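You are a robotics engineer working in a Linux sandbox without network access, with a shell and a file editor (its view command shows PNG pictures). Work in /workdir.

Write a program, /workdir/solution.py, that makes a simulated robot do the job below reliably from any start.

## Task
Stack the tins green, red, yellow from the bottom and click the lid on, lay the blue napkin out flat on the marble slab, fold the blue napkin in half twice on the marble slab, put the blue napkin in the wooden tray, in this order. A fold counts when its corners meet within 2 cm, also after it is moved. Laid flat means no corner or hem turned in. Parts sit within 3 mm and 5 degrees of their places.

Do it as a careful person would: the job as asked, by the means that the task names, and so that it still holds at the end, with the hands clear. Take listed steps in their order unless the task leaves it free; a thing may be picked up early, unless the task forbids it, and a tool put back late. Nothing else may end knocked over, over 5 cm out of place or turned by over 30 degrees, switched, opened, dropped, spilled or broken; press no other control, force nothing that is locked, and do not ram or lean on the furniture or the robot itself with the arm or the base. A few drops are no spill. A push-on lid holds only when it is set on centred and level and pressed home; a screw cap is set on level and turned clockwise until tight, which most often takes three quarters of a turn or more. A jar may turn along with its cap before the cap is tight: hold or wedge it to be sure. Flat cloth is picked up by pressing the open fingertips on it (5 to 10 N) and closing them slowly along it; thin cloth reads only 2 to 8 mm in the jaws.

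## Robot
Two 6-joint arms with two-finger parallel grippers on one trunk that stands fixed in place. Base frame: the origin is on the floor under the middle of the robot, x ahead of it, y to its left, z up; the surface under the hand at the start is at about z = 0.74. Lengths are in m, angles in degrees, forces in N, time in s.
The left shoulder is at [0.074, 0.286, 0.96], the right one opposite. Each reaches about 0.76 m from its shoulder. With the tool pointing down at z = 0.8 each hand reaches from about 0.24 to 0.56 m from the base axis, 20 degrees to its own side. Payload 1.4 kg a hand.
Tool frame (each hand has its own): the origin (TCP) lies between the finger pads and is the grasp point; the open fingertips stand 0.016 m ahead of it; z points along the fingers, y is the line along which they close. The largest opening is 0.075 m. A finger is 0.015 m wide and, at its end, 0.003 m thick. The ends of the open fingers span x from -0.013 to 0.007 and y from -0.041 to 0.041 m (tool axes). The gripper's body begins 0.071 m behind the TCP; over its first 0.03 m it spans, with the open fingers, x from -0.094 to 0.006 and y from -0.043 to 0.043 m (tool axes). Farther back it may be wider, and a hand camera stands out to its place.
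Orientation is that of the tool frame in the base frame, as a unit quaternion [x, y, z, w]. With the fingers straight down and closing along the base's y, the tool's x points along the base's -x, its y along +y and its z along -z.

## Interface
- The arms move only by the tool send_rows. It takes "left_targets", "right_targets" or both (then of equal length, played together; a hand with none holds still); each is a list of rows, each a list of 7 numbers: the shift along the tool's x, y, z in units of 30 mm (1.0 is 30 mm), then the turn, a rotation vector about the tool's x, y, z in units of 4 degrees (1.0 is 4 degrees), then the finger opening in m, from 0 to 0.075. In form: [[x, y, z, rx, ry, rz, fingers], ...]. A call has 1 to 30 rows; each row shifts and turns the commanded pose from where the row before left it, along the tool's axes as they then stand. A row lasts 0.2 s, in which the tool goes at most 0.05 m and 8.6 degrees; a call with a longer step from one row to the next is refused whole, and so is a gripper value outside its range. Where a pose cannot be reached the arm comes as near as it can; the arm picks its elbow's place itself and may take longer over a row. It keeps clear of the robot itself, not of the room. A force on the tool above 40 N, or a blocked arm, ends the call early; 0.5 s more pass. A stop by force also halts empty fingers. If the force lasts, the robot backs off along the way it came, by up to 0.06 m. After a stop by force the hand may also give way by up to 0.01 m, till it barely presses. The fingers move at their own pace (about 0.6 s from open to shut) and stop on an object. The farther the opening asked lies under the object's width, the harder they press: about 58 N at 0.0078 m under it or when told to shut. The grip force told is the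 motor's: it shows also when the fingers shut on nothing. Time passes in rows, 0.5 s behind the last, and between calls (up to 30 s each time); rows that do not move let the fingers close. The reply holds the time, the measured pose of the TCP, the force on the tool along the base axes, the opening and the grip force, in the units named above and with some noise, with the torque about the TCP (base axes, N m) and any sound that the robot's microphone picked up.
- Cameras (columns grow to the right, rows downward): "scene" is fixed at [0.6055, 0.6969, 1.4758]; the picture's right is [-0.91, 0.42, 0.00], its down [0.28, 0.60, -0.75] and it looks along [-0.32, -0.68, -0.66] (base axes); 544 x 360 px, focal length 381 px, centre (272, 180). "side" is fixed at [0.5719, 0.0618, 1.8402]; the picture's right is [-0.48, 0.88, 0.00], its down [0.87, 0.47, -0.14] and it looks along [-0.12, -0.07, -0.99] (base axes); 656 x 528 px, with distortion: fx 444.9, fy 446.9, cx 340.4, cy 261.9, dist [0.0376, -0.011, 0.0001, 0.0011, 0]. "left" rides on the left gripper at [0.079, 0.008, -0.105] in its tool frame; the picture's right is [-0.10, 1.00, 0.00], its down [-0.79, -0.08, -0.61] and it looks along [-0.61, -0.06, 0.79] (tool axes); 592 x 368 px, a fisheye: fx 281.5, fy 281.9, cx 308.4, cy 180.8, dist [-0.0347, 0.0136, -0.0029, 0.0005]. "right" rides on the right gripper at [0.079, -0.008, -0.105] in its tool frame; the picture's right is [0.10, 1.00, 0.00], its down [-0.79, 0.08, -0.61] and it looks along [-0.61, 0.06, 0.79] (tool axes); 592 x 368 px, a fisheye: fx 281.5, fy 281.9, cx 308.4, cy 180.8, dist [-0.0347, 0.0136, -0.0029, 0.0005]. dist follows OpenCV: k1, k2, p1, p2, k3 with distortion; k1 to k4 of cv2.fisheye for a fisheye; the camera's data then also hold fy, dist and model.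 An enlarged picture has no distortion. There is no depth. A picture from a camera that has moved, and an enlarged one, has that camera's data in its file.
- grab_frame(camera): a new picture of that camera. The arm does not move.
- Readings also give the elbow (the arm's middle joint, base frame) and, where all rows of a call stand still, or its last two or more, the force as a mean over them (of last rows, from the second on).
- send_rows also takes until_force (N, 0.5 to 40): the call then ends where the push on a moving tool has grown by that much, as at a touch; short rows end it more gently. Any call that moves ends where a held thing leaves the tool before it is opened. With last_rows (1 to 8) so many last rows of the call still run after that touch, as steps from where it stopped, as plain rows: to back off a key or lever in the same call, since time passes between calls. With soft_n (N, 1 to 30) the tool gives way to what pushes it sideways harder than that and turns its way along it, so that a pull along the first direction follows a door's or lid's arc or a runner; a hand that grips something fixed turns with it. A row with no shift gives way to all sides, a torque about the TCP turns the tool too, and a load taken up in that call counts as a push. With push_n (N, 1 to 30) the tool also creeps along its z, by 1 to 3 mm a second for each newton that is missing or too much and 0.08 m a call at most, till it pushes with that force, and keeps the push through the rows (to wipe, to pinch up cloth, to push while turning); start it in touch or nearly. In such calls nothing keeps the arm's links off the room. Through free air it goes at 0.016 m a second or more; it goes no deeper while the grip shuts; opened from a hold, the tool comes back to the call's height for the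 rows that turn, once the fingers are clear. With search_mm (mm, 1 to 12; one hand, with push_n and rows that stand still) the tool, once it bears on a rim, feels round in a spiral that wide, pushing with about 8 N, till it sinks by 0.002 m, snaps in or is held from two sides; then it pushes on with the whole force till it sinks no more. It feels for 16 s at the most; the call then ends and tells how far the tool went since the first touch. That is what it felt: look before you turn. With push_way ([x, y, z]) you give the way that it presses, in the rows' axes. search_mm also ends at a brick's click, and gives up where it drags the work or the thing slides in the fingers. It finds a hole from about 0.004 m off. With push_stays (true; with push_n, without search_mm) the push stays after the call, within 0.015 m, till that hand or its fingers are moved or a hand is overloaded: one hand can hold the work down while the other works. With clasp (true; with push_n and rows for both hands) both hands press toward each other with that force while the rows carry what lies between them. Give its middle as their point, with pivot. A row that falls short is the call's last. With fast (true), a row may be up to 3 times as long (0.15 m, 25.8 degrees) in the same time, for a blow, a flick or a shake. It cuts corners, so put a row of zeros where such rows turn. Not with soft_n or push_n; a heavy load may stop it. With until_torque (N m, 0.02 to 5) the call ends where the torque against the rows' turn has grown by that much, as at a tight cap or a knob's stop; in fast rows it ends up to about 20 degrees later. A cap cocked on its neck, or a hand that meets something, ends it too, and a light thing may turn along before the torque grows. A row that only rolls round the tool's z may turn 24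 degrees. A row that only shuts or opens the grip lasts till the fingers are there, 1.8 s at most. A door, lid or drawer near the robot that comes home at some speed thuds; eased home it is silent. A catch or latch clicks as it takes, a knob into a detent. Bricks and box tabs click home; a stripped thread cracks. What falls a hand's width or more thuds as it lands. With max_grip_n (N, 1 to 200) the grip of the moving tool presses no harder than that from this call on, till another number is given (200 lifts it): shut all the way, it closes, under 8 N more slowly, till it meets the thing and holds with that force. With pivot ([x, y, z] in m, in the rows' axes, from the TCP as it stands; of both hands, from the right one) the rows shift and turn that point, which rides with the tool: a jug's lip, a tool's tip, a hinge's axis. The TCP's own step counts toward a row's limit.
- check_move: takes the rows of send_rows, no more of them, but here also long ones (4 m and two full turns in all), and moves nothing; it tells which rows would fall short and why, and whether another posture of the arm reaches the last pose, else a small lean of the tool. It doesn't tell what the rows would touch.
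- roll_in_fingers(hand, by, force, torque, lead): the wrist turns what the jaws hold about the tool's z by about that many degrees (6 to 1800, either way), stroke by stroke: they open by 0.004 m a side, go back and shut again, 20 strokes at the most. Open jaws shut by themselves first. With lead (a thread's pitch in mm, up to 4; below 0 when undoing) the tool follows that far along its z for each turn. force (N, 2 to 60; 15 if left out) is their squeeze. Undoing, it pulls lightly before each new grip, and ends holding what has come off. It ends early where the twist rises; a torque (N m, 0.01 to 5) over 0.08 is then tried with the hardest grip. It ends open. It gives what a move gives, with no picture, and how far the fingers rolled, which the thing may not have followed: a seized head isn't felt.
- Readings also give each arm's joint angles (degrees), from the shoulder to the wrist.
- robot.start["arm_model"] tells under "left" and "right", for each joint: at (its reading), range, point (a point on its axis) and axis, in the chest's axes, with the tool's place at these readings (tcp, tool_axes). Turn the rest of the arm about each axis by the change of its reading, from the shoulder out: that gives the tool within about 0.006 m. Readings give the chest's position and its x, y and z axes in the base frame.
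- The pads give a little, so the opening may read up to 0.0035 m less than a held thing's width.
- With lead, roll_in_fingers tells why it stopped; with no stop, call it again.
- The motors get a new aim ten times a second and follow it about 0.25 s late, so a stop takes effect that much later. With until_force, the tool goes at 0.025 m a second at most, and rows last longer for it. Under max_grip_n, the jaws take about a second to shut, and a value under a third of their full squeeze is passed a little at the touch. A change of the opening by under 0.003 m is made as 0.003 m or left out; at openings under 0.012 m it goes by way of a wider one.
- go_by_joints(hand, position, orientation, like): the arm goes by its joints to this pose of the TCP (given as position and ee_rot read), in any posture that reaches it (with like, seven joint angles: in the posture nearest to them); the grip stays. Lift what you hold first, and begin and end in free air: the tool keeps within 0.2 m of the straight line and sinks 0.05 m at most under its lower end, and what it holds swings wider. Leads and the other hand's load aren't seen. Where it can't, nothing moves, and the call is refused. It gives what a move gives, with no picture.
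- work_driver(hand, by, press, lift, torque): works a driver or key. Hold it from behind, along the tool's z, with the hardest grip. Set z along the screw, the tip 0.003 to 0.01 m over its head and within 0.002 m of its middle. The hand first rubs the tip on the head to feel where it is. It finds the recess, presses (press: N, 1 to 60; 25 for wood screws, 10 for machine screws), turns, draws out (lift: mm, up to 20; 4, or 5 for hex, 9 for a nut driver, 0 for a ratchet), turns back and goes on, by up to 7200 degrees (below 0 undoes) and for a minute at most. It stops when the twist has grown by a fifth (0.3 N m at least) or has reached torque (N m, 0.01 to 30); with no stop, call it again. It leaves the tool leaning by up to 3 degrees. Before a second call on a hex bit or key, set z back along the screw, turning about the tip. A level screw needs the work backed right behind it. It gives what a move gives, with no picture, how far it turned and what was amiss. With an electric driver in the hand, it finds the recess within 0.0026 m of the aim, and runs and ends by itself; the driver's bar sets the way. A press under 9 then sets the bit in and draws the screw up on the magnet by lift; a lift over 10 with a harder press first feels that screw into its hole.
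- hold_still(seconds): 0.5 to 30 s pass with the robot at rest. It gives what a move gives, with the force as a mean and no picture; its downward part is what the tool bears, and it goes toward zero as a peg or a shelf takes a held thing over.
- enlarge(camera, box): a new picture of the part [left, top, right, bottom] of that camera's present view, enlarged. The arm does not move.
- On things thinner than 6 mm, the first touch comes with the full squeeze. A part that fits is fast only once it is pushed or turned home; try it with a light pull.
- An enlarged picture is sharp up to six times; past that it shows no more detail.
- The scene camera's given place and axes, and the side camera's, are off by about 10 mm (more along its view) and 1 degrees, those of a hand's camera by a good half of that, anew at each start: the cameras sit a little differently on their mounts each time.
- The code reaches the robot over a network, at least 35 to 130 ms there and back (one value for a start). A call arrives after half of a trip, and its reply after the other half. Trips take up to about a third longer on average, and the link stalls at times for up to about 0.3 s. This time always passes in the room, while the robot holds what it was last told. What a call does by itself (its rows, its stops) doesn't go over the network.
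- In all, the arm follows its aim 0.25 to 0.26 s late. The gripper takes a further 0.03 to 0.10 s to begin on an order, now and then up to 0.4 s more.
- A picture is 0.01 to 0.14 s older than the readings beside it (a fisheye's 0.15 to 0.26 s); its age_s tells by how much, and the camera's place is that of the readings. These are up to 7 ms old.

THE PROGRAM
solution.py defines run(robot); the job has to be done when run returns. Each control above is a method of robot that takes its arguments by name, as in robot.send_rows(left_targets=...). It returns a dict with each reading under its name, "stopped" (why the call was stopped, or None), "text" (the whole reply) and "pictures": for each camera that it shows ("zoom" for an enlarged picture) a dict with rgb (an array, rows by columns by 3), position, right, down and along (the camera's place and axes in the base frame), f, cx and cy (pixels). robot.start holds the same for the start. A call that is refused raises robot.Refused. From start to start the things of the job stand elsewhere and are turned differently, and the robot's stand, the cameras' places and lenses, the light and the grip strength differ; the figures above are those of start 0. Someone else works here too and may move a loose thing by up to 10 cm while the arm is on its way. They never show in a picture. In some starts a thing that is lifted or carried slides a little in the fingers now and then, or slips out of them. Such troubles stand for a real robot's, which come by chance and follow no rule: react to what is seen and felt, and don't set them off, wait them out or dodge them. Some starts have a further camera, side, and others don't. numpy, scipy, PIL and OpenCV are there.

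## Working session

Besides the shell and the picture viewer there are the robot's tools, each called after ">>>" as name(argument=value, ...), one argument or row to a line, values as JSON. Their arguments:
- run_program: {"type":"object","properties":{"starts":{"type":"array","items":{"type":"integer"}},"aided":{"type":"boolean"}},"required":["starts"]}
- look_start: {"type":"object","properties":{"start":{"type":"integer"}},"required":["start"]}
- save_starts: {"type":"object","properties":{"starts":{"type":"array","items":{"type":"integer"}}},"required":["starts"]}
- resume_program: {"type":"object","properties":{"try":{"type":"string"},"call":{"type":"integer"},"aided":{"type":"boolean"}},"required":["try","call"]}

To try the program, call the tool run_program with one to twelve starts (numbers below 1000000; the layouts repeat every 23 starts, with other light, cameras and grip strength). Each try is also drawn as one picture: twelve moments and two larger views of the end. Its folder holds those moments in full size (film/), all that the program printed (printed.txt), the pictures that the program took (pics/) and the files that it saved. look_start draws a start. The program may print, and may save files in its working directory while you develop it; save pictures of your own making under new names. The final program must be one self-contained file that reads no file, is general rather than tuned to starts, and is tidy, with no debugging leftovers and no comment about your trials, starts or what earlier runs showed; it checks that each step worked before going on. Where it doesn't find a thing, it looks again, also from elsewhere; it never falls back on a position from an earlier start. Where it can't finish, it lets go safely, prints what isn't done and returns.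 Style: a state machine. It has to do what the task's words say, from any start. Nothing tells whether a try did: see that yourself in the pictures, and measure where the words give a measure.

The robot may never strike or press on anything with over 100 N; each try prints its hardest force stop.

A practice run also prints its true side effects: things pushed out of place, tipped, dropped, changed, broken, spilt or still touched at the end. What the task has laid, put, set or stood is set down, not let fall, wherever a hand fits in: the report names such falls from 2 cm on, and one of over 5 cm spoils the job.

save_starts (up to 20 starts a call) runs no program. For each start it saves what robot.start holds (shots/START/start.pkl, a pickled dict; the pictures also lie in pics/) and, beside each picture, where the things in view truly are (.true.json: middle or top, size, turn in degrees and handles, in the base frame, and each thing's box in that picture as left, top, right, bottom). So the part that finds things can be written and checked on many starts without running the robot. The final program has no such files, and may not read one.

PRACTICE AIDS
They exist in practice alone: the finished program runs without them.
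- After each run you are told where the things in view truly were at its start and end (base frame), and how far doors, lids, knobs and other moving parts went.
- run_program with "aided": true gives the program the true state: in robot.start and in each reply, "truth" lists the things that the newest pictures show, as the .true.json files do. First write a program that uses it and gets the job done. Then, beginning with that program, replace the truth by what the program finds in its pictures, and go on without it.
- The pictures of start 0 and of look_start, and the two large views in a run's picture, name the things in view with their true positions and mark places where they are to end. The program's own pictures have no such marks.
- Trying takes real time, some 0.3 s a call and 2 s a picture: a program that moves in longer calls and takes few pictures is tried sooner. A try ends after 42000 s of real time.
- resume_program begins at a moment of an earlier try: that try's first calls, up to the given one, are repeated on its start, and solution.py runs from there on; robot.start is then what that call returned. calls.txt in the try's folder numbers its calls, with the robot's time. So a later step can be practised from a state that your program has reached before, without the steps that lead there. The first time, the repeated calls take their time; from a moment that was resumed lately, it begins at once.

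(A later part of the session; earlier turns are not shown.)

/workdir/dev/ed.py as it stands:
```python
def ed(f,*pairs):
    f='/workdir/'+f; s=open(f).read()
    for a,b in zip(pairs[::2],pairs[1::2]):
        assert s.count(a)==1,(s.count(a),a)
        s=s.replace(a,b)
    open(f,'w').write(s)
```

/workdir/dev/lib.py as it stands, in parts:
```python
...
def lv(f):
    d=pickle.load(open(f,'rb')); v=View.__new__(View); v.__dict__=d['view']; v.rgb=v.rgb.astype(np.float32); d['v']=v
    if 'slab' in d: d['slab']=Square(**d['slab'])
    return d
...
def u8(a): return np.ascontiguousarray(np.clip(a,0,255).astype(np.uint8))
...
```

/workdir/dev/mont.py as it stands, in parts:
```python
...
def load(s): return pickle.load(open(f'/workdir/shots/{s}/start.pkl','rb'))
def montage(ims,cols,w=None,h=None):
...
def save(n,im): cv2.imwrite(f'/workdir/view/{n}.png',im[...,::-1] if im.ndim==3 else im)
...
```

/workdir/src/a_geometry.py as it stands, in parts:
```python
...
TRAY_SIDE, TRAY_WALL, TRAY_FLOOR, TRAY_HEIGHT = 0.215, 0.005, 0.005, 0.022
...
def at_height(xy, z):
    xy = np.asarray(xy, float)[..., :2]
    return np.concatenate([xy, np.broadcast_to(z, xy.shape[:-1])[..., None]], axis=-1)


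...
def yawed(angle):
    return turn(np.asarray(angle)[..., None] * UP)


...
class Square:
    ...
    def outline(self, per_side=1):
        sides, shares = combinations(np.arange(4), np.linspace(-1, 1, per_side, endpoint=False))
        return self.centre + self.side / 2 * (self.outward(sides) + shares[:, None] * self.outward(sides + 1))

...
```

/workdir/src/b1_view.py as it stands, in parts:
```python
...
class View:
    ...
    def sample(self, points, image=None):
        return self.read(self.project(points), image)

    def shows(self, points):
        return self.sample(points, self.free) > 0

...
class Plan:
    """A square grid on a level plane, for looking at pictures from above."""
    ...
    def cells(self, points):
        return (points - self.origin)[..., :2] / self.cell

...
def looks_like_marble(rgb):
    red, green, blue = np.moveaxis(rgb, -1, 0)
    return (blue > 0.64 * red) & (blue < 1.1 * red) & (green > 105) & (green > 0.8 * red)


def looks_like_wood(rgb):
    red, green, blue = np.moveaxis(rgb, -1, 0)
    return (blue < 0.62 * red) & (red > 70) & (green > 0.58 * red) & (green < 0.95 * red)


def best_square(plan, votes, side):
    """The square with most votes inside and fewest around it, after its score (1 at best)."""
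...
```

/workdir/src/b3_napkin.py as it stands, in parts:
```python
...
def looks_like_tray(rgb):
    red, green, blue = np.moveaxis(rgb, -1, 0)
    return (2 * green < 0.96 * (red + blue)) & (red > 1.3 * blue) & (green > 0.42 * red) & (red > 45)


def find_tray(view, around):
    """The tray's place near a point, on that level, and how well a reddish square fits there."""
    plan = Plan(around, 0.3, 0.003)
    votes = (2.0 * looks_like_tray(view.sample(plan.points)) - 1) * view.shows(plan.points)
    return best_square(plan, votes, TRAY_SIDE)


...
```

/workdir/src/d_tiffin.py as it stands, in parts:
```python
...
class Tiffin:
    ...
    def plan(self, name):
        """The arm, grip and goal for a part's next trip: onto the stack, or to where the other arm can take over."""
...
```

```bash
cd /workdir && cat src/d_tiffin.py; for f in x.sh hooks.py jobhooks.py clothhooks.py lib.py naps.py logs.sh ed.py v.py; do echo "#### $f"; cat dev/$f; done; echo "#### e1"; cat exp/e1.py
```

```text
# ---------------------------------------------------------------- handling the tiffin

PARTS = ("green", "red", "yellow", "lid")


class Tiffin:
    """The tins and the lid: where they are, how far the stack has got, and how they are moved."""

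    def __init__(self, rig):
        self.rig = rig
        self.places = {}
        self.stack = [PARTS[0]]
        self.carrier, self.load, self.grip, self.origin = None, None, None, None

    @property
    def next(self):
        return (*PARTS, None)[len(self.stack)]

    @staticmethod
    def own_height(name):
        return LID_HEIGHT if name == "lid" else RIM_HEIGHT

    def resting(self, name, spot):
        """Where a part's rim is if the part, or the stack that it tops, stands at a spot."""
        tiers = self.stack.index(name) if name in self.stack else 0
        return self.rig.on_surface(spot) + (self.own_height(name) + tiers * TIN_PITCH) * UP

    def seat(self, name):
        """Where the rim of the next part belongs."""
        return self.places[self.stack[-1]] + (LID_PITCH if name == "lid" else TIN_PITCH) * UP

    def record(self, name, place):
        self.places[name] = place
        self.rig.posts[name] = (place + 0.004 * UP, LID_RADIUS)
        if name == "lid":
            self.rig.posts["knob"] = (place + KNOB_HEIGHT * UP, 0.013)

    def forget(self, name):
        self.places.pop(name, None)
        for post in (name, "knob") if name == "lid" else (name,):
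            self.rig.posts.pop(post, None)

    # ------------------------------------------------------------ finding

    def spot(self, view, name, around):
        """Looks for a part in a view and records where it is."""
        guesses = [self.resting(name, place) for place in part_candidates(view, name, self.resting(name, around))]
        if name == self.next and self.stack[-1] in self.places:
            guesses.insert(0, self.seat(name))
        fits = [fit_part(view, name, pose(np.eye(3), guess), 0.016, (0.002, 0.02)) for guess in guesses]
        fits = [(rim, found) for rim, found in fits if found > 0.4 and is_part(view, name, rim)]
        if fits:
            self.record(name, max(fits, key=lambda fit: fit[1])[0][:3, 3])
        return bool(fits)

    def survey(self):
        """Finds the top of the stack and the loose parts: where they were last seen, then all round the slab."""
        rig, missing = self.rig, list(PARTS[len(self.stack) - 1:])
        zones = [(name, self.places[name]) for name in missing if name in self.places]
        zones += [(None, rig.slab.centre + [x, y, 0]) for x, far in ((-0.1, 0.3), (-0.05, 0.15), (-0.1, 0.42), (0.03, 0.33))
                  for y in (far, -far)]
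        for sought, zone in zones:
            if missing and sought in missing + [None]:
                arm = rig.nearer(zone)
                rig.rest(rig.other(arm))
                view = rig.go_look(arm, disc(zone, 0.19), steepness=0.8)
                missing = [name for name in missing if not self.spot(view, name, zone)]
                if self.next not in missing and self.stack[-1] in missing and self.is_on_stack(self.next):
                    missing.remove(self.stack[-1])
        if missing:
            raise Setback("not in sight: " + ", ".join(missing))

    def is_on_stack(self, name):
        return self.stack[-1] in self.places and norm(self.places[name] - self.seat(name)) < 0.025

    def refind(self, arm, name):
        """Measures a part from close by, where it is expected; returns the frame of its rim."""
        view = self.rig.look(arm, ring(self.places[name], 0.075))
        rim, found = fit_part(view, name, pose(np.eye(3), self.places[name]), 0.02, (0.004, 0.06))
        if found < 0.35 or not is_part(view, name, rim):
            raise Setback(f"the {name} part is not where it was")
        self.record(name, rim[:3, 3])
        return rim

    # ------------------------------------------------------------ planning

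    def holds(self, arm, name, grip, place, opening=0.04):
        """Hand poses all round a part's axis that hold it at a place, and their costs."""
        yaws = np.radians(np.arange(-100, 101, 10))
        poses = pose(yawed(arm.outward(place) + yaws), place) @ inverse(grip)
        own = [post for post, (top, _) in self.rig.posts.items() if post == name or norm(level(top - place)) < 0.03]
        costs = sum(self.rig.strain(arm, shifted(poses, lift * UP), opening, own) for lift in (0, 0.045))
        return poses, costs + 0.3 * yaws ** 2

    def best_hold(self, arm, name, grip, place):
        poses, costs = self.holds(arm, name, grip, place)
        return poses[costs.argmin()], costs.min()

    def best_grip(self, arm, name, start, goal):
        """The part's pose in the hand that suits both ends of a way best, and its cost."""
        bites = [[0, 0, KNOB_HEIGHT - 0.012]] if name == "lid" else [[0, side * RIM_RADIUS, -0.014] for side in (-1, 1)]
        options = []
        for bite, tilt in itertools.product(bites, np.radians([0, 10, 20, 30])):
            grip = shifted(inverse(hand_pose(bite, 0.0, tilt)), [-0.003, 0, 0])
            cost = sum(self.best_hold(arm, name, grip, place)[1] for place in (start, goal))
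            options.append((grip, cost + 2 * (tilt - 0.17) ** 2))
        return min(options, key=lambda option: option[1])

    def plan(self, name):
        """The arm, grip and goal for a part's next trip: onto the stack, or to where the other arm can take over."""
        rig, start, seat = self.rig, self.places[name], self.seat(name)
        builder = rig.nearer(seat)
        for arm in rig.arms:
            rig.rest(arm)
        grip, cost = self.best_grip(builder, name, start, seat)
        trips = [(cost - 1.5, builder, grip, seat)]
        if cost > 1.5:
            helper = rig.other(builder)
            spots = [self.resting(name, spot) for spot in Plan([0.35, 0, 0], 0.12, 0.02).points.reshape(-1, 3)]
            spots += list(Plan(self.resting(name, rig.slab.centre), 0.12, 0.04).points.reshape(-1, 3))
            spots = [spot for spot in spots if rig.slab.beyond(spot) < -0.06 and self.is_free(name, spot, 0.12)]
            for spot in sorted(spots, key=lambda spot: max(arm.distance(spot) for arm in rig.arms))[:12:4]:
                grip, cost = self.best_grip(helper, name, start, spot)
                trips.append((cost + self.best_grip(builder, name, spot, seat)[1], helper, grip, spot))
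        cost, *trip = min(trips, key=lambda trip: trip[0])
        if np.isinf(cost):
            raise Setback(f"the {name} part is out of reach")
        return trip

    def is_free(self, name, spot, room):
        return all(norm(level(spot - place)) > room for other, place in self.places.items() if other != name)

    # ------------------------------------------------------------ moving a part

    def pick_up(self, arm, name, grip):
        rig = self.rig
        hold = self.best_hold(arm, name, grip, self.places[name])[0]
        rig.travel(arm, shifted(hold, 0.06 * UP), 0.046 if name == "lid" else 0.03)
        for lift in (0.04, 0.025):
            rig.go(arm, shifted(hold, lift * UP))
            hold = shifted(hold, self.refind(arm, name)[:3, 3] - (hold @ grip)[:3, 3])
        rig.go(arm, hold, 0.012)
        rig.settle({arm: hold}, 0.0012)
        rig.set_jaws({arm: 0.0})
        self.carrier, self.load, self.grip, self.origin = arm, name, grip, self.places[name]
        self.forget(name)
        rig.go(arm, shifted(hold, 0.018 * UP), 0.008)
        self.check_grip()

    def check_grip(self):
        """Measures how the carried part sits in the hand; returns the view."""
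        arm, name = self.carrier, self.load
        view = self.rig.look(arm, ring(self.held[:3, 3], 0.07))
        rim, found = fit_part(view, name, self.held, 0.012, (0.004, 0.12))
        if found < 0.35:
            rim, found = fit_part(view, name, rim, 0.012, (0.004, 0.12))
        if found < 0.35 or gap(rim, self.held)[0] > 0.012:
            raise Setback(f"the {name} part does not sit in the hand")
        self.grip = inverse(arm.pose) @ rim
        return view

    @property
    def held(self):
        return self.carrier.pose @ self.grip

    def hand_for(self, place, yaw=None):
        """The hand pose that holds the carried part level at a place."""
        return pose(yawed(bearing(self.held[:3, 0]) if yaw is None else yaw), place) @ inverse(self.grip)

    def carry(self, goal):
        """Takes the part to just over a goal, low above whatever it passes."""
        rig, arm, name = self.rig, self.carrier, self.load
        ends = np.array([self.held[:3, 3], goal])
        way = arm.chain.foot + np.linspace(*arm.distance(ends), 25)[:, None] * heading(np.linspace(*arm.outward(ends), 25))
        floor = np.where(rig.slab.beyond(way) < 0.06, rig.slab.centre[2], rig.table)
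        for top, radius in (post for other, post in rig.posts.items() if other != "mast"):
            floor = np.where(norm(level(way - top)) < radius + 0.06, np.maximum(floor, top[2]), floor)
        way[:, 2] = (floor - 1.5 * norm(level(way[:, None] - way))).max(1) + self.own_height(name) + 0.016
        options = self.hand_for(way[:, None], bearing(self.held[:3, 0]) + np.radians(np.arange(-180, 180, 3)))
        route, cost = rig.cheapest_route(arm, options, 0.1 * rig.strain(arm, options, arm.opening), arm.pose)
        if np.isinf(cost):
            raise Setback(f"no free way for the {name} part")
        rig.follow({arm: route}, 0.025)

    def aim_at_stack(self):
        """Brings the carried part over the stack's top, both seen in the same pictures."""
        rig, arm, base = self.rig, self.carrier, self.stack[-1]
        for doubt in (0.015, 0.005):
            rig.settle({arm: self.hand_for(self.seat(self.load) + 0.022 * UP)}, 0.0015)
            rim, found = fit_part(self.check_grip(), base, pose(np.eye(3), self.places[base]), doubt, (0.001, 0.003))
            if found < 0.16:
                raise Setback("the stack is not where it was")
            self.record(base, rim[:3, 3])

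    def lower(self, goal):
        """Lowers the carried part, level and in small checked steps, till it rests at the goal."""
        rig, arm, yaw = self.rig, self.carrier, bearing(self.held[:3, 0])
        rig.settle({arm: self.hand_for(goal + 0.011 * UP, yaw)}, 0.001, 3)
        self.check_grip()
        for lift, tries in ((0.009, 5), (0.006, 3), (0.003, 2), (-0.002, 1)):
            rig.settle({arm: self.hand_for(goal + lift * UP, yaw)}, 0.0008, tries)

    def press_home(self):
        """Presses the part onto the stack: a tin lightly, the lid till it snaps in."""
        rig, arm = self.rig, self.carrier
        relaxed = arm.aim
        rig.press({arm: -4 * UP})
        for _ in range(10):
            if self.load == "lid" and not self.has_snapped() and norm(arm.force) < 33:
                rig.press({arm: -4 * UP})
        rig.swing({arm: relaxed}, 0.015)

    def has_snapped(self):
        return "snap" in self.rig.sounds or "click" in self.rig.sounds

    def let_go(self):
        rig, arm = self.rig, self.carrier
        self.carrier = None
        rig.set_jaws({arm: arm.opening + 0.024})
        rig.go(arm, shifted(arm.pose, 0.04 * UP), 0.012)

    def put_back(self):
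        """Sets a part that is still in the hand down where it came from, or else where it is."""
        if self.carrier is None:
            return
        try:
            if self.carrier.opening > 0.0015:
                try:
                    if norm(level(self.held[:3, 3] - self.origin)) > 0.02:
                        self.carry(self.origin)
                except Setback:
                    self.origin = self.resting(self.load, self.held[:3, 3])
                self.rig.go(self.carrier, self.hand_for(self.origin), 0.008)
        finally:
            self.record(self.load, self.held[:3, 3])
            self.let_go()

    def move_next(self):
        """Takes the next part one trip further, and counts it to the stack if it is then seated there."""
        name = self.next
        arm, grip, goal = self.plan(name)
        onto_stack = np.allclose(goal, self.seat(name))
        if onto_stack and not self.is_on_stack(name):
            self.check_stack(arm)
        self.pick_up(arm, name, grip)
        self.carry(self.seat(name) if onto_stack else goal)
        if onto_stack:
            self.aim_at_stack()
            goal, self.rig.sounds = self.seat(name), ""
        self.lower(goal)
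        if onto_stack:
            self.press_home()
        self.record(name, goal)
        if name == "lid" and onto_stack and self.has_snapped():
            self.stack.append(name)
        self.let_go()
        rim = self.refind(arm, name)
        if name != "lid" and onto_stack and norm(rim[:2, 2]) < 0.04 and rim[2, 3] < goal[2] + 0.004:
            self.stack.append(name)

    def check_stack(self, arm):
        """Measures the stack's top from close by."""
        base = self.stack[-1]
        grip = inverse(hand_pose(0.04 * UP, 0.0, 0.2))
        self.rig.travel(arm, self.best_hold(arm, base, grip, self.places[base])[0])
        self.refind(arm, base)
#### x.sh
#!/bin/bash
cd /workdir; dev/mkexp.sh src/*.py dev/hooks.py dev/jobhooks.py dev/clothhooks.py "$@"
#### hooks.py


# ================================================================ DEV HOOKS
import pickle, time, os, traceback, copy
np.set_printoptions(precision=4, suppress=True, linewidth=180)
_lf = open('log.txt', 'a') if '/runs/' in os.getcwd() else None
class Spy:
    def __init__(s, robot, n=0):
        s._r=robot; s.n=n; s.start=robot.start; s.Refused=robot.Refused; s.truth={}; s.t=robot.start.get('time',0); s.see(robot.start); s.t0=time.time(); print(time.strftime('%H:%M:%S'),file=_lf)
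    def see(s,r):
        for t in r.get('truth') or []: s.truth[t['name']]=t
        s.t=r.get('time',s.t); s.last=r
    def __getattr__(s, name):
        f=getattr(s._r,name)
        def call(**k):
            s.n+=1; r=f(**k); s.see(r)
            extra=[l for l in r['text'].splitlines() if not l.startswith(('time','left_','right_','chest','taken')) and 'f, cx' not in l and 'joints allow' not in l]
            if extra or r['stopped']: log('  REPLY',name,r['stopped'],extra,r.get('left_joint angles'),r.get('right_joint angles'))
            return r
        return call
SPY=None; SHOTS=[]
def log(*a): print(f'[{SPY.n} {SPY.t:.0f}s {time.time()-SPY.t0:.0f}r]' if SPY else '',*a,file=_lf,flush=True)
def keep(view,tag='',**k):
    v=copy.copy(view); v.rgb=view.rgb.clip(0,255).astype(np.uint8)
    os.makedirs('v',exist_ok=True); pickle.dump(dict(view=v.__dict__,tag=tag,n=SPY.n,truth=copy.deepcopy(SPY.truth),**k),open(f'v/{SPY.n:04d}.pkl','wb'))
def _wrap(cls,name,after):
    f=getattr(cls,name)
    def g(self,*a,**k):
        r=f(self,*a,**k); after(self,r,*a,**k); return r
    setattr(cls,name,g)
_keep=lambda rig,v,arm,*a,**k: keep(v,arm.name,hand=arm.pose,opening=arm.opening,slab=rig.slab.__dict__)
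_wrap(Rig,'snapshot',_keep); _wrap(Rig,'look',_keep)
_FIX={}
def fixed(cam,c,r,tag=''):
    if cam not in _FIX: _FIX[cam]=View(SPY.grab_frame(camera=cam)['pictures'][cam])
    v=_FIX[cam]; px=v.project(np.array(c)+r*np.r_[np.eye(3),-np.eye(3)])
    box=np.clip(np.r_[px.min(0),px.max(0)],0,np.r_[v.size,v.size]).round().astype(int).tolist()
    try: keep(View(SPY.enlarge(camera=cam,box=box)['pictures']['zoom']),cam+' '+str(tag))
    except SPY.Refused as e: log('refused',e)
def tru(n): return [t for k,t in SPY.truth.items() if n in k][0]
#### jobhooks.py
def rel(a,b):
    try: return ((np.array(tru(a)['centre'])-tru(b)['centre'])*1e3).round(1),tru(a)['tilt']
    except Exception: return ''
def _cg(t,v): h=t.held; log('  grip',t.load,(t.grip[:3,3]*1e3).round(1),'tilt',np.degrees(h[:2,2]).round(1),'open',t.carrier.opening)
_wrap(Tiffin,'check_grip',_cg)
_wrap(Tiffin,'plan',lambda t,r,n:log('PLAN',n,r[0].name,r[2]))
_wrap(Tiffin,'aim_at_stack',lambda t,r:log('  aimed',rel(t.load,t.stack[-1]),((t.held[:3,3]-t.places[t.stack[-1]])*1e3).round(1)))
_wrap(Tiffin,'refind',lambda t,r,a,n:log('  refind',n,r[:3,3],np.degrees(r[:2,2]).round(1)))
Job.note=lambda j,e:log('SETBACK',j.state,repr(e),[f.name for f in traceback.extract_tb(e.__traceback__) if f.name!='g'][1:])
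def checkpoint(job):
    r=job.rig.robot; job.rig.robot=None; os.makedirs('ck',exist_ok=True)
    class P(pickle.Pickler):
        def persistent_id(s,o): return o.__name__ if isinstance(o,type) and globals().get(o.__name__) is o and o.__module__==Job.__module__ else None
    with open(f'ck/{SPY.n:04d}.pkl','wb') as f: P(f).dump((job,SPY.truth))
    job.rig.robot=r
def restore(robot,run,n):
    global SPY
    class U(pickle.Unpickler):
        def persistent_load(s,name): return globals()[name]
    job,truth=U(open(f'/workdir/runs/{run}/ck/{n:04d}.pkl','rb')).load()
    SPY=job.rig.robot=Spy(robot,n); SPY.truth={**truth,**SPY.truth}
    return job
_wrap(Job,'step',lambda j,r:(log('STATE ->',j.state),checkpoint(j)))
RESUME=None
def main(job): job.run()
def run(robot):
    global SPY
    if RESUME: job=restore(robot,*RESUME)
    else: SPY=Spy(robot); job=Job(SPY)
    try: main(job)
    except Exception: log(traceback.format_exc())
    log('END')
#### clothhooks.py
def quick(robot,run,n,base=0):
    job=restore(robot,run,n); SPY.n=base
    for a in job.rig.arms: a.read(robot.start); a.aim=a.angles; a.jaw=a.opening if a.opening>0.008 else 0.0
    return job
def nap(tag=''):
    t=tru('blue napkin'); c=np.array(t['own_corners']); log('NAP',tag,(c*1e3).round().astype(int).tolist(),'open',t['lies_open'],'top',t['top_z'],'jaws',[round(SPY.last[h+'_opening']*1e3,1) for h in HANDS if h+'_opening' in SPY.last]); return c
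def desc(p): return f"yaw {np.degrees(bearing(-(turn_onto(p[:3, 2], -UP) @ p[:3, 0]))):.0f} z {p[:3,2].round(2)}"
def close_up(rig,arm,r=0.06): rig.snapshot(arm,ring(arm.tip,r))
def script(f,*ck):
    global run
    def run(robot):
        job=quick(robot,*ck)
        try: f(job,job.rig,ClothHands(job.rig))
        except Exception: log(traceback.format_exc())
        log('END')
_wrap(ClothHands,'draw_together',lambda h,r,p,w,f:log('  drawn',w,f,[(a.name,a.opening,((a.tip-q[:3,3])*1e3).round().tolist()) for a,q in p.items()]))
#### lib.py
import sys,glob,pickle,os
sys.path.insert(0,'/workdir/dev')
from mont import *
for _f in sorted(glob.glob('/workdir/src/*.py')): exec(compile(open(_f).read(),_f,'exec'))
np.set_printoptions(precision=4, suppress=True, linewidth=180)
def lv(f):
    d=pickle.load(open(f,'rb')); v=View.__new__(View); v.__dict__=d['view']; v.rgb=v.rgb.astype(np.float32); d['v']=v
    if 'slab' in d: d['slab']=Square(**d['slab'])
    return d
def rundir(r): return sorted(glob.glob(f'/workdir/runs/{r}')+glob.glob(f'/workdir/runs/{r}_*'))[0]
def views(r,lo=0,hi=99999): return [lv(f) for f in sorted(glob.glob(rundir(r)+'/v/*.pkl')) if lo<=int(os.path.basename(f)[:4])<=hi]
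def u8(a): return np.ascontiguousarray(np.clip(a,0,255).astype(np.uint8))
def ck(run,n=None):
    class U(pickle.Unpickler):
        def persistent_load(s,name): return globals()[name]
    fs=sorted(glob.glob(rundir(run)+'/ck/*.pkl'))
    return U(open(fs[-1] if n is None else f'{rundir(run)}/ck/{n:04d}.pkl','rb')).load()
import json
def things(s): 
    T={}
    for f in glob.glob(f'/workdir/shots/{s}/pics/*.true.json'): T.update({t['name']:t for t in json.load(open(f))['things']})
    return T
class FakeRobot:
    def __init__(s,n): s.start=load(n)
def fake(n):
    rig=Rig(FakeRobot(n)); T=things(n); rig.slab=Square(np.array(T['marble slab']['top']),0.0,SLAB_SIDE)
    g=np.array(T['green tiffin tin']['centre']); rig.posts['lid']=(at_height(g,0.871),0.045); rig.posts['knob']=(at_height(g,0.888),0.013)
    return rig,T
#### naps.py
import sys,os; sys.path.insert(0,"/workdir/dev"); os.system("rm -f /workdir/view/v.png")
from lib import *
def naps(run,tag='nap'):
    out=[]
    for r in sorted(glob.glob(f'/workdir/runs/{run}*')):
        for f in sorted(glob.glob(r+'/v/*.pkl')):
            if int(f[-8:-4])<80 and 'resume' in tag: continue
            d=lv(f)
            if d['tag']!=tag: continue
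            t=d['truth'].get('blue napkin'); sl=d['slab']; d['name']=os.path.basename(r).replace('_start','/')+f" {d['n']}"
            if t is None or t['centre'][2]<0.7: continue
            tr=lambda p: sl.centre+(np.array(p)-d['truth']['marble slab']['top'])@yawed(sl.yaw).T
            d['corners']=tr(t['own_corners']); c=tr(t['centre']); d['c']=at_height(c,sl.centre[2]-0.01*(sl.beyond(c)>0)); d['open']=t['lies_open']; out.append(d)
    return out
def mark(im,pl,p,col,r=4,t=None):
    q=tuple(pl.cells(p).round().astype(int).tolist()); cv2.circle(im,q,r,col,1,cv2.LINE_AA)
    if t is not None: cv2.putText(im,str(t),(q[0]+4,q[1]),0,0.5,col,1,cv2.LINE_AA)
if __name__=='__main__':
    ims=[]
    for d in naps(sys.argv[1]):
        pl=Plan(d['c'],0.22,0.001); im=u8(d['v'].sample(pl.points))
        for i,p in enumerate(d['corners']): mark(im,pl,p,(255,0,0),6,int((p[2]-0.74)*1e3))
        ims.append(label(im[:,70:370] if len(sys.argv)<4 else im,d['name']+f" {d['open']}"))
    print(len(ims)); 
    save('v',montage(ims,int(sys.argv[2]),*((200,293) if len(sys.argv)<4 else (int(sys.argv[3]),)*2)))
#### logs.sh
#!/bin/bash
# logs.sh RUN [grep pattern] [width]
for d in /workdir/runs/$1*; do echo "== $(basename $d)"; grep -v "^    \|^$\|Traceback" $d/log.txt | grep -E "${2:-.}" | sed "s/np.float64//g" | cut -c1-${3:-170}; done
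#### ed.py
def ed(f,*pairs):
    f='/workdir/'+f; s=open(f).read()
    for a,b in zip(pairs[::2],pairs[1::2]):
        assert s.count(a)==1,(s.count(a),a)
        s=s.replace(a,b)
    open(f,'w').write(s)
#### v.py
#!/usr/bin/env python3
# v.py run lo hi [cols size tagfilter]
from lib import *
a=sys.argv[1:]
os.system("rm -f /workdir/view/v.png"); vs=views(a[0],int(a[1]),int(a[2])); cols=int(a[3]) if len(a)>3 else 4; sz=int(a[4]) if len(a)>4 else 400
if len(a)>5: vs=[d for d in vs if any(t in d['tag'] for t in a[5].split(','))]
print(len(vs)); save('v',montage([label(u8(d['v'].rgb),f"{d['n']} {d['tag']}") for d in vs],cols,sz,sz))
#### e1
ex,ey=np.eye(3)[:2]
def see(rig,arm,c,r=0.2):
    v=rig.go_look(arm,disc(c,r)); C=Cloth(v,rig.on_surface(c)); keep(v,'nap',slab=rig.slab.__dict__,hand=arm.pose); nap('seen'); return C
def main(job):
    job.run(); rig=job.rig; H=ClothHands(rig); L,R=rig.arms
    C=see(rig,R,rig.slab.centre+[0.1,-0.32,0],0.16)
    last=C.centre+[0.03,0,0]
    for k in range(6):
        try:
            P=C.outline; P=P[R.distance(P)<0.6]; tip=P[norm(P-last).argmax()]
            inn=unit(C.plan.points[C.mask&(norm(C.plan.points-tip)<0.04)].mean(0)-tip)
            end=rig.on_surface([0.38,min(0.05,rig.slab.centre[1]+0.08),0]); d=ey; s=end-[0.45,0.55,0.62][k%3]*d
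            s[0]=0.36
            p=rig.on_surface(tip+0.014*inn)
            way=[p+0.15*UP,s+0.43*UP,s+0.1*d+0.36*UP,end-0.2*d+0.1*UP,end-0.08*d+0.03*UP,end+0.02*UP]
            Pz,c1=H.plan_pinches({R:Bite(p,bearing(inn),way)},0,1.0)
            tw=wrap(bearing(d)-bearing(Pz[R][:3,1]),np.pi)
            routes,c2=H.plan_carry(Pz,{R:way},tw,0.6); log('DRAG',k,p,np.degrees(bearing(inn)).round(),desc(Pz[R]),c1,c2)
            H.pinch(Pz,0.04,7); nap('pinched')
            j=routes[R][:,2,3].argmax()+1
            rig.follow({R:routes[R][:j]},0.04); rig.wait(0.5); fixed('scene',s+0.22*UP,0.23); nap('hung'); log(R.tip)
            rig.follow({R:routes[R][j:]},0.03); H.release([R]); last=end
            C=see(rig,R,end-0.19*d)
        except Setback as e:
            job.note(e); rig.set_jaws({R:0.05}); rig.rest(R); C=see(rig,R,at_height(tru('napkin')['centre'],0.74)); last=C.centre
```

```bash
cd /workdir && python3 dev/naps.py 032 8 && cat dev/mont.py
```

```text
31
import pickle,cv2,numpy as np,sys
def load(s): return pickle.load(open(f'/workdir/shots/{s}/start.pkl','rb'))
def montage(ims,cols,w=None,h=None):
    w=w or max(i.shape[1] for i in ims); h=h or max(i.shape[0] for i in ims)
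    rows=(len(ims)+cols-1)//cols
    M=np.zeros((rows*h,cols*w,3),np.uint8)
    for k,i in enumerate(ims):
        if i.ndim==2: i=np.dstack([i]*3)
        s=min(w/i.shape[1],h/i.shape[0])
        if s!=1: i=cv2.resize(i,(int(i.shape[1]*s),int(i.shape[0]*s)),interpolation=cv2.INTER_AREA if s<1 else cv2.INTER_CUBIC)
        M[k//cols*h:k//cols*h+i.shape[0],k%cols*w:k%cols*w+i.shape[1]]=i
    return M
def save(n,im): cv2.imwrite(f'/workdir/view/{n}.png',im[...,::-1] if im.ndim==3 else im)
def label(im,t):
    im=np.ascontiguousarray(im).copy(); cv2.putText(im,str(t),(4,18),0,0.6,(0,0,0),3); cv2.putText(im,str(t),(4,18),0,0.6,(0,255,255),1); return im
if __name__=='__main__':
    save('scenes',montage([label(load(s)['pictures']['scene']['rgb'],s) for s in range(20)],4,480,318))
    print([s for s in range(40) if 'side' not in load(s)['pictures']])
    save('sides',montage([label(load(s)['pictures']['side']['rgb'],s) for s in range(22) if 'side' in load(s)['pictures']][:16],4,480,386))
```

View /workdir/view/v.png

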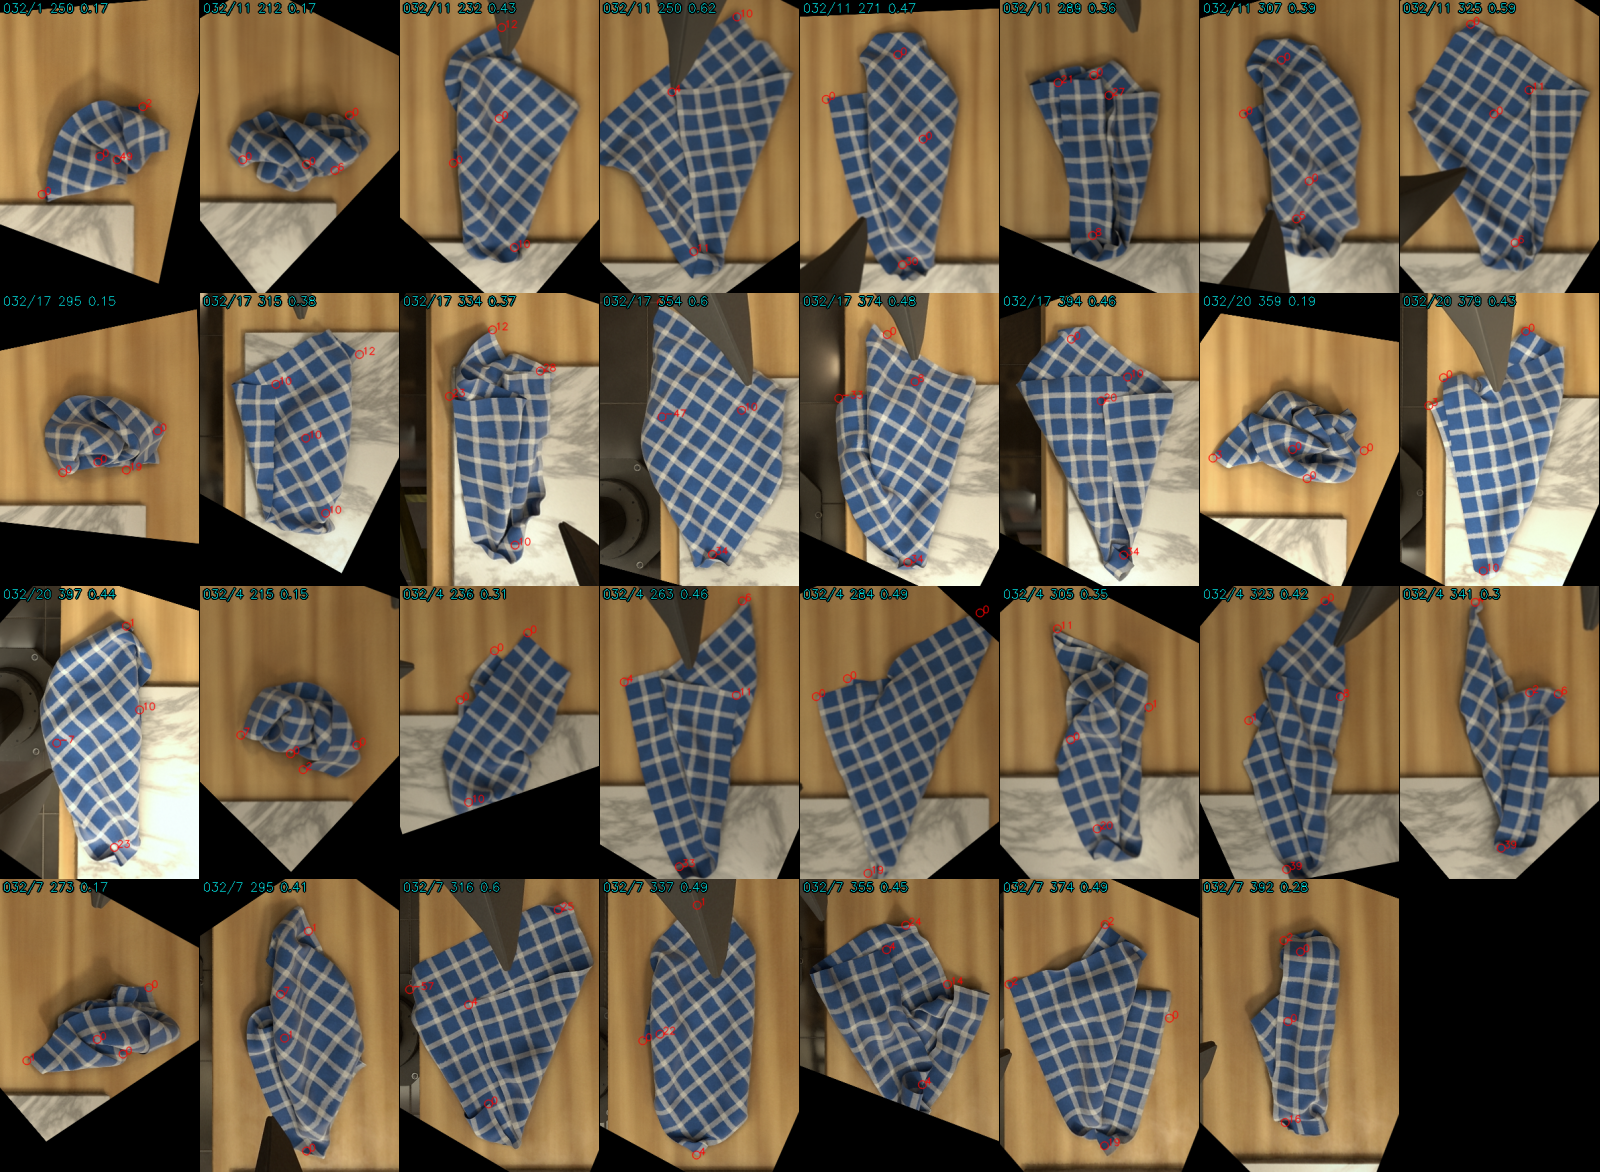

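```bash
cd /workdir && cat > dev/t_tray.py <<'EOF'
import sys; sys.path.insert(0,'/workdir/dev')
from lib import *
ims=[]
for r in sorted(sum([glob.glob(f'/workdir/runs/{a}*') for a in sys.argv[1:]],[])):
    best=[]
    for f in sorted(glob.glob(r+'/v/*.pkl')):
        d=pickle.load(open(f,'rb'))
        if d['tag'] not in ('left','right') or d['n']<75 or 'wooden tray' not in d['truth']: continue
        d=lv(f); sl=d['slab']; t=d['truth']['wooden tray']
        c=at_height(sl.centre+(np.array(t['centre'])-d['truth']['marble slab']['top'])@yawed(sl.yaw).T,sl.centre[2]+0.012)
        best.append((d['v'].shows(Plan(c,0.12,0.01).points).mean(),d['n'],d,c))
    s,n,d,c=max(best,key=lambda b:b[:2]); v=d['v']
    pl=Plan(c,0.22,0.0015); rgb=v.sample(pl.points); sc,sq=find_tray(v,c)
    print(os.path.basename(r),n,round(s,2),round(sc,2),((sq.centre-c)*1e3).round())
    im=u8(rgb); cv2.polylines(im,[pl.cells(sq.outline()).round().astype(np.int32)],True,(0,255,0))
    ims+=[im,u8(looks_like_tray(rgb)*255)]
save('v',montage(ims,6,260,260))
EOF
python3 dev/t_tray.py 032
```

```text
032_start1 76 0.75 0.67 [-6.  0.  0.]
032_start11 75 0.71 0.42 [-12. 165.   0.]
032_start17 75 0.6 0.59 [-15.   0.   0.]
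032_start20 107 1.0 0.32 [-3. -3.  0.]
032_start4 169 0.7 0.47 [-3.  0.  0.]
032_start7 223 0.8 0.35 [0. 0. 0.]
```

View /workdir/view/v.png

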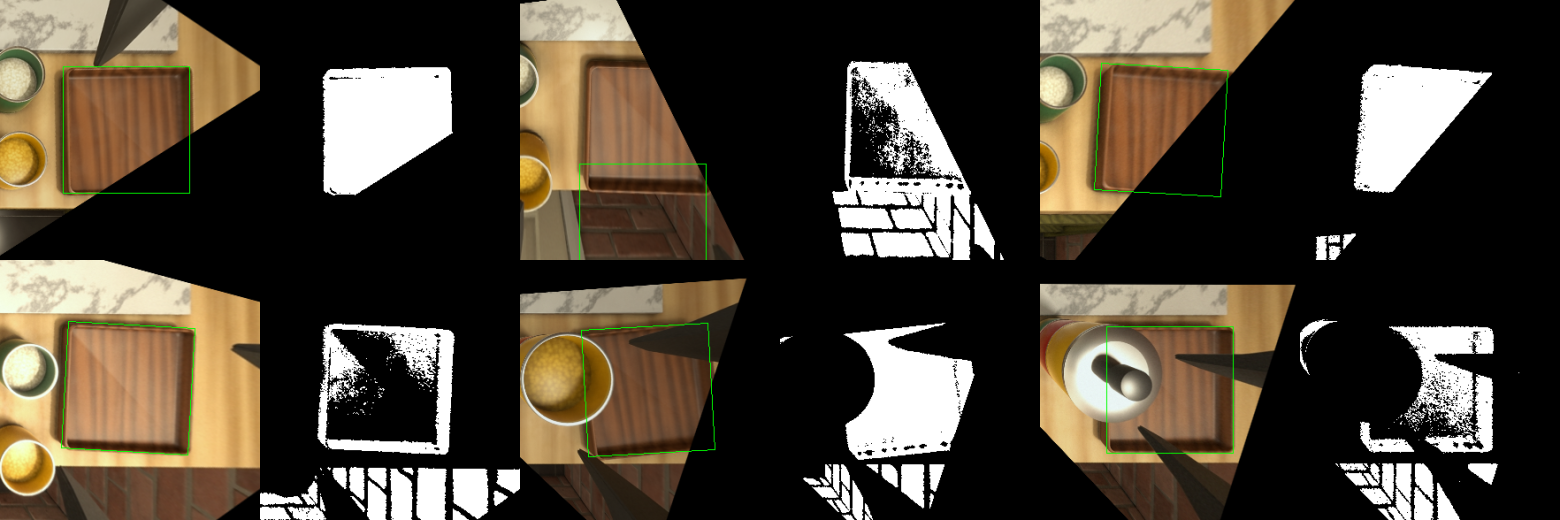

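```bash
cd /workdir && cat > /tmp/e.py <<'EOF'
import sys; sys.path.insert(0,'/workdir/dev')
from ed import ed
ed('src/b3_napkin.py',
'''    return (2 * green < 0.96 * (red + blue)) & (red > 1.3 * blue) & (green > 0.42 * red) & (red > 45)''',
'''    return (green - blue < 0.47 * (red - blue)) & (red > 1.25 * blue) & (green > 0.42 * red) & (red > 40)''',
'''    plan = Plan(around, 0.3, 0.003)
    votes = (2.0 * looks_like_tray(view.sample(plan.points)) - 1) * view.shows(plan.points)
    return best_square(plan, votes, TRAY_SIDE)''',
'''    plan = Plan(around, 0.3, 0.002)
    rgb = view.sample(plan.points)
    votes = np.where(looks_like_tray(rgb), 1.0, -1.0 * (looks_like_wood(rgb) | looks_like_marble(rgb)))
    return best_square(plan, votes * view.shows(plan.points), TRAY_SIDE)''')
EOF
python3 /tmp/e.py; time python3 dev/t_tray.py 032
```

```text
032_start1 76 0.75 0.66 [-6.  0.  0.]
032_start11 75 0.71 0.42 [ -4. -10.   0.]
032_start17 75 0.6 0.6 [-16.   0.   0.]
032_start20 107 1.0 0.79 [-4. -2.  0.]
032_start4 169 0.7 0.48 [-4.  2.  0.]
032_start7 223 0.8 0.51 [ 0. -2.  0.]
real	0m2.030s
user	0m1.967s
sys	0m0.222s
```

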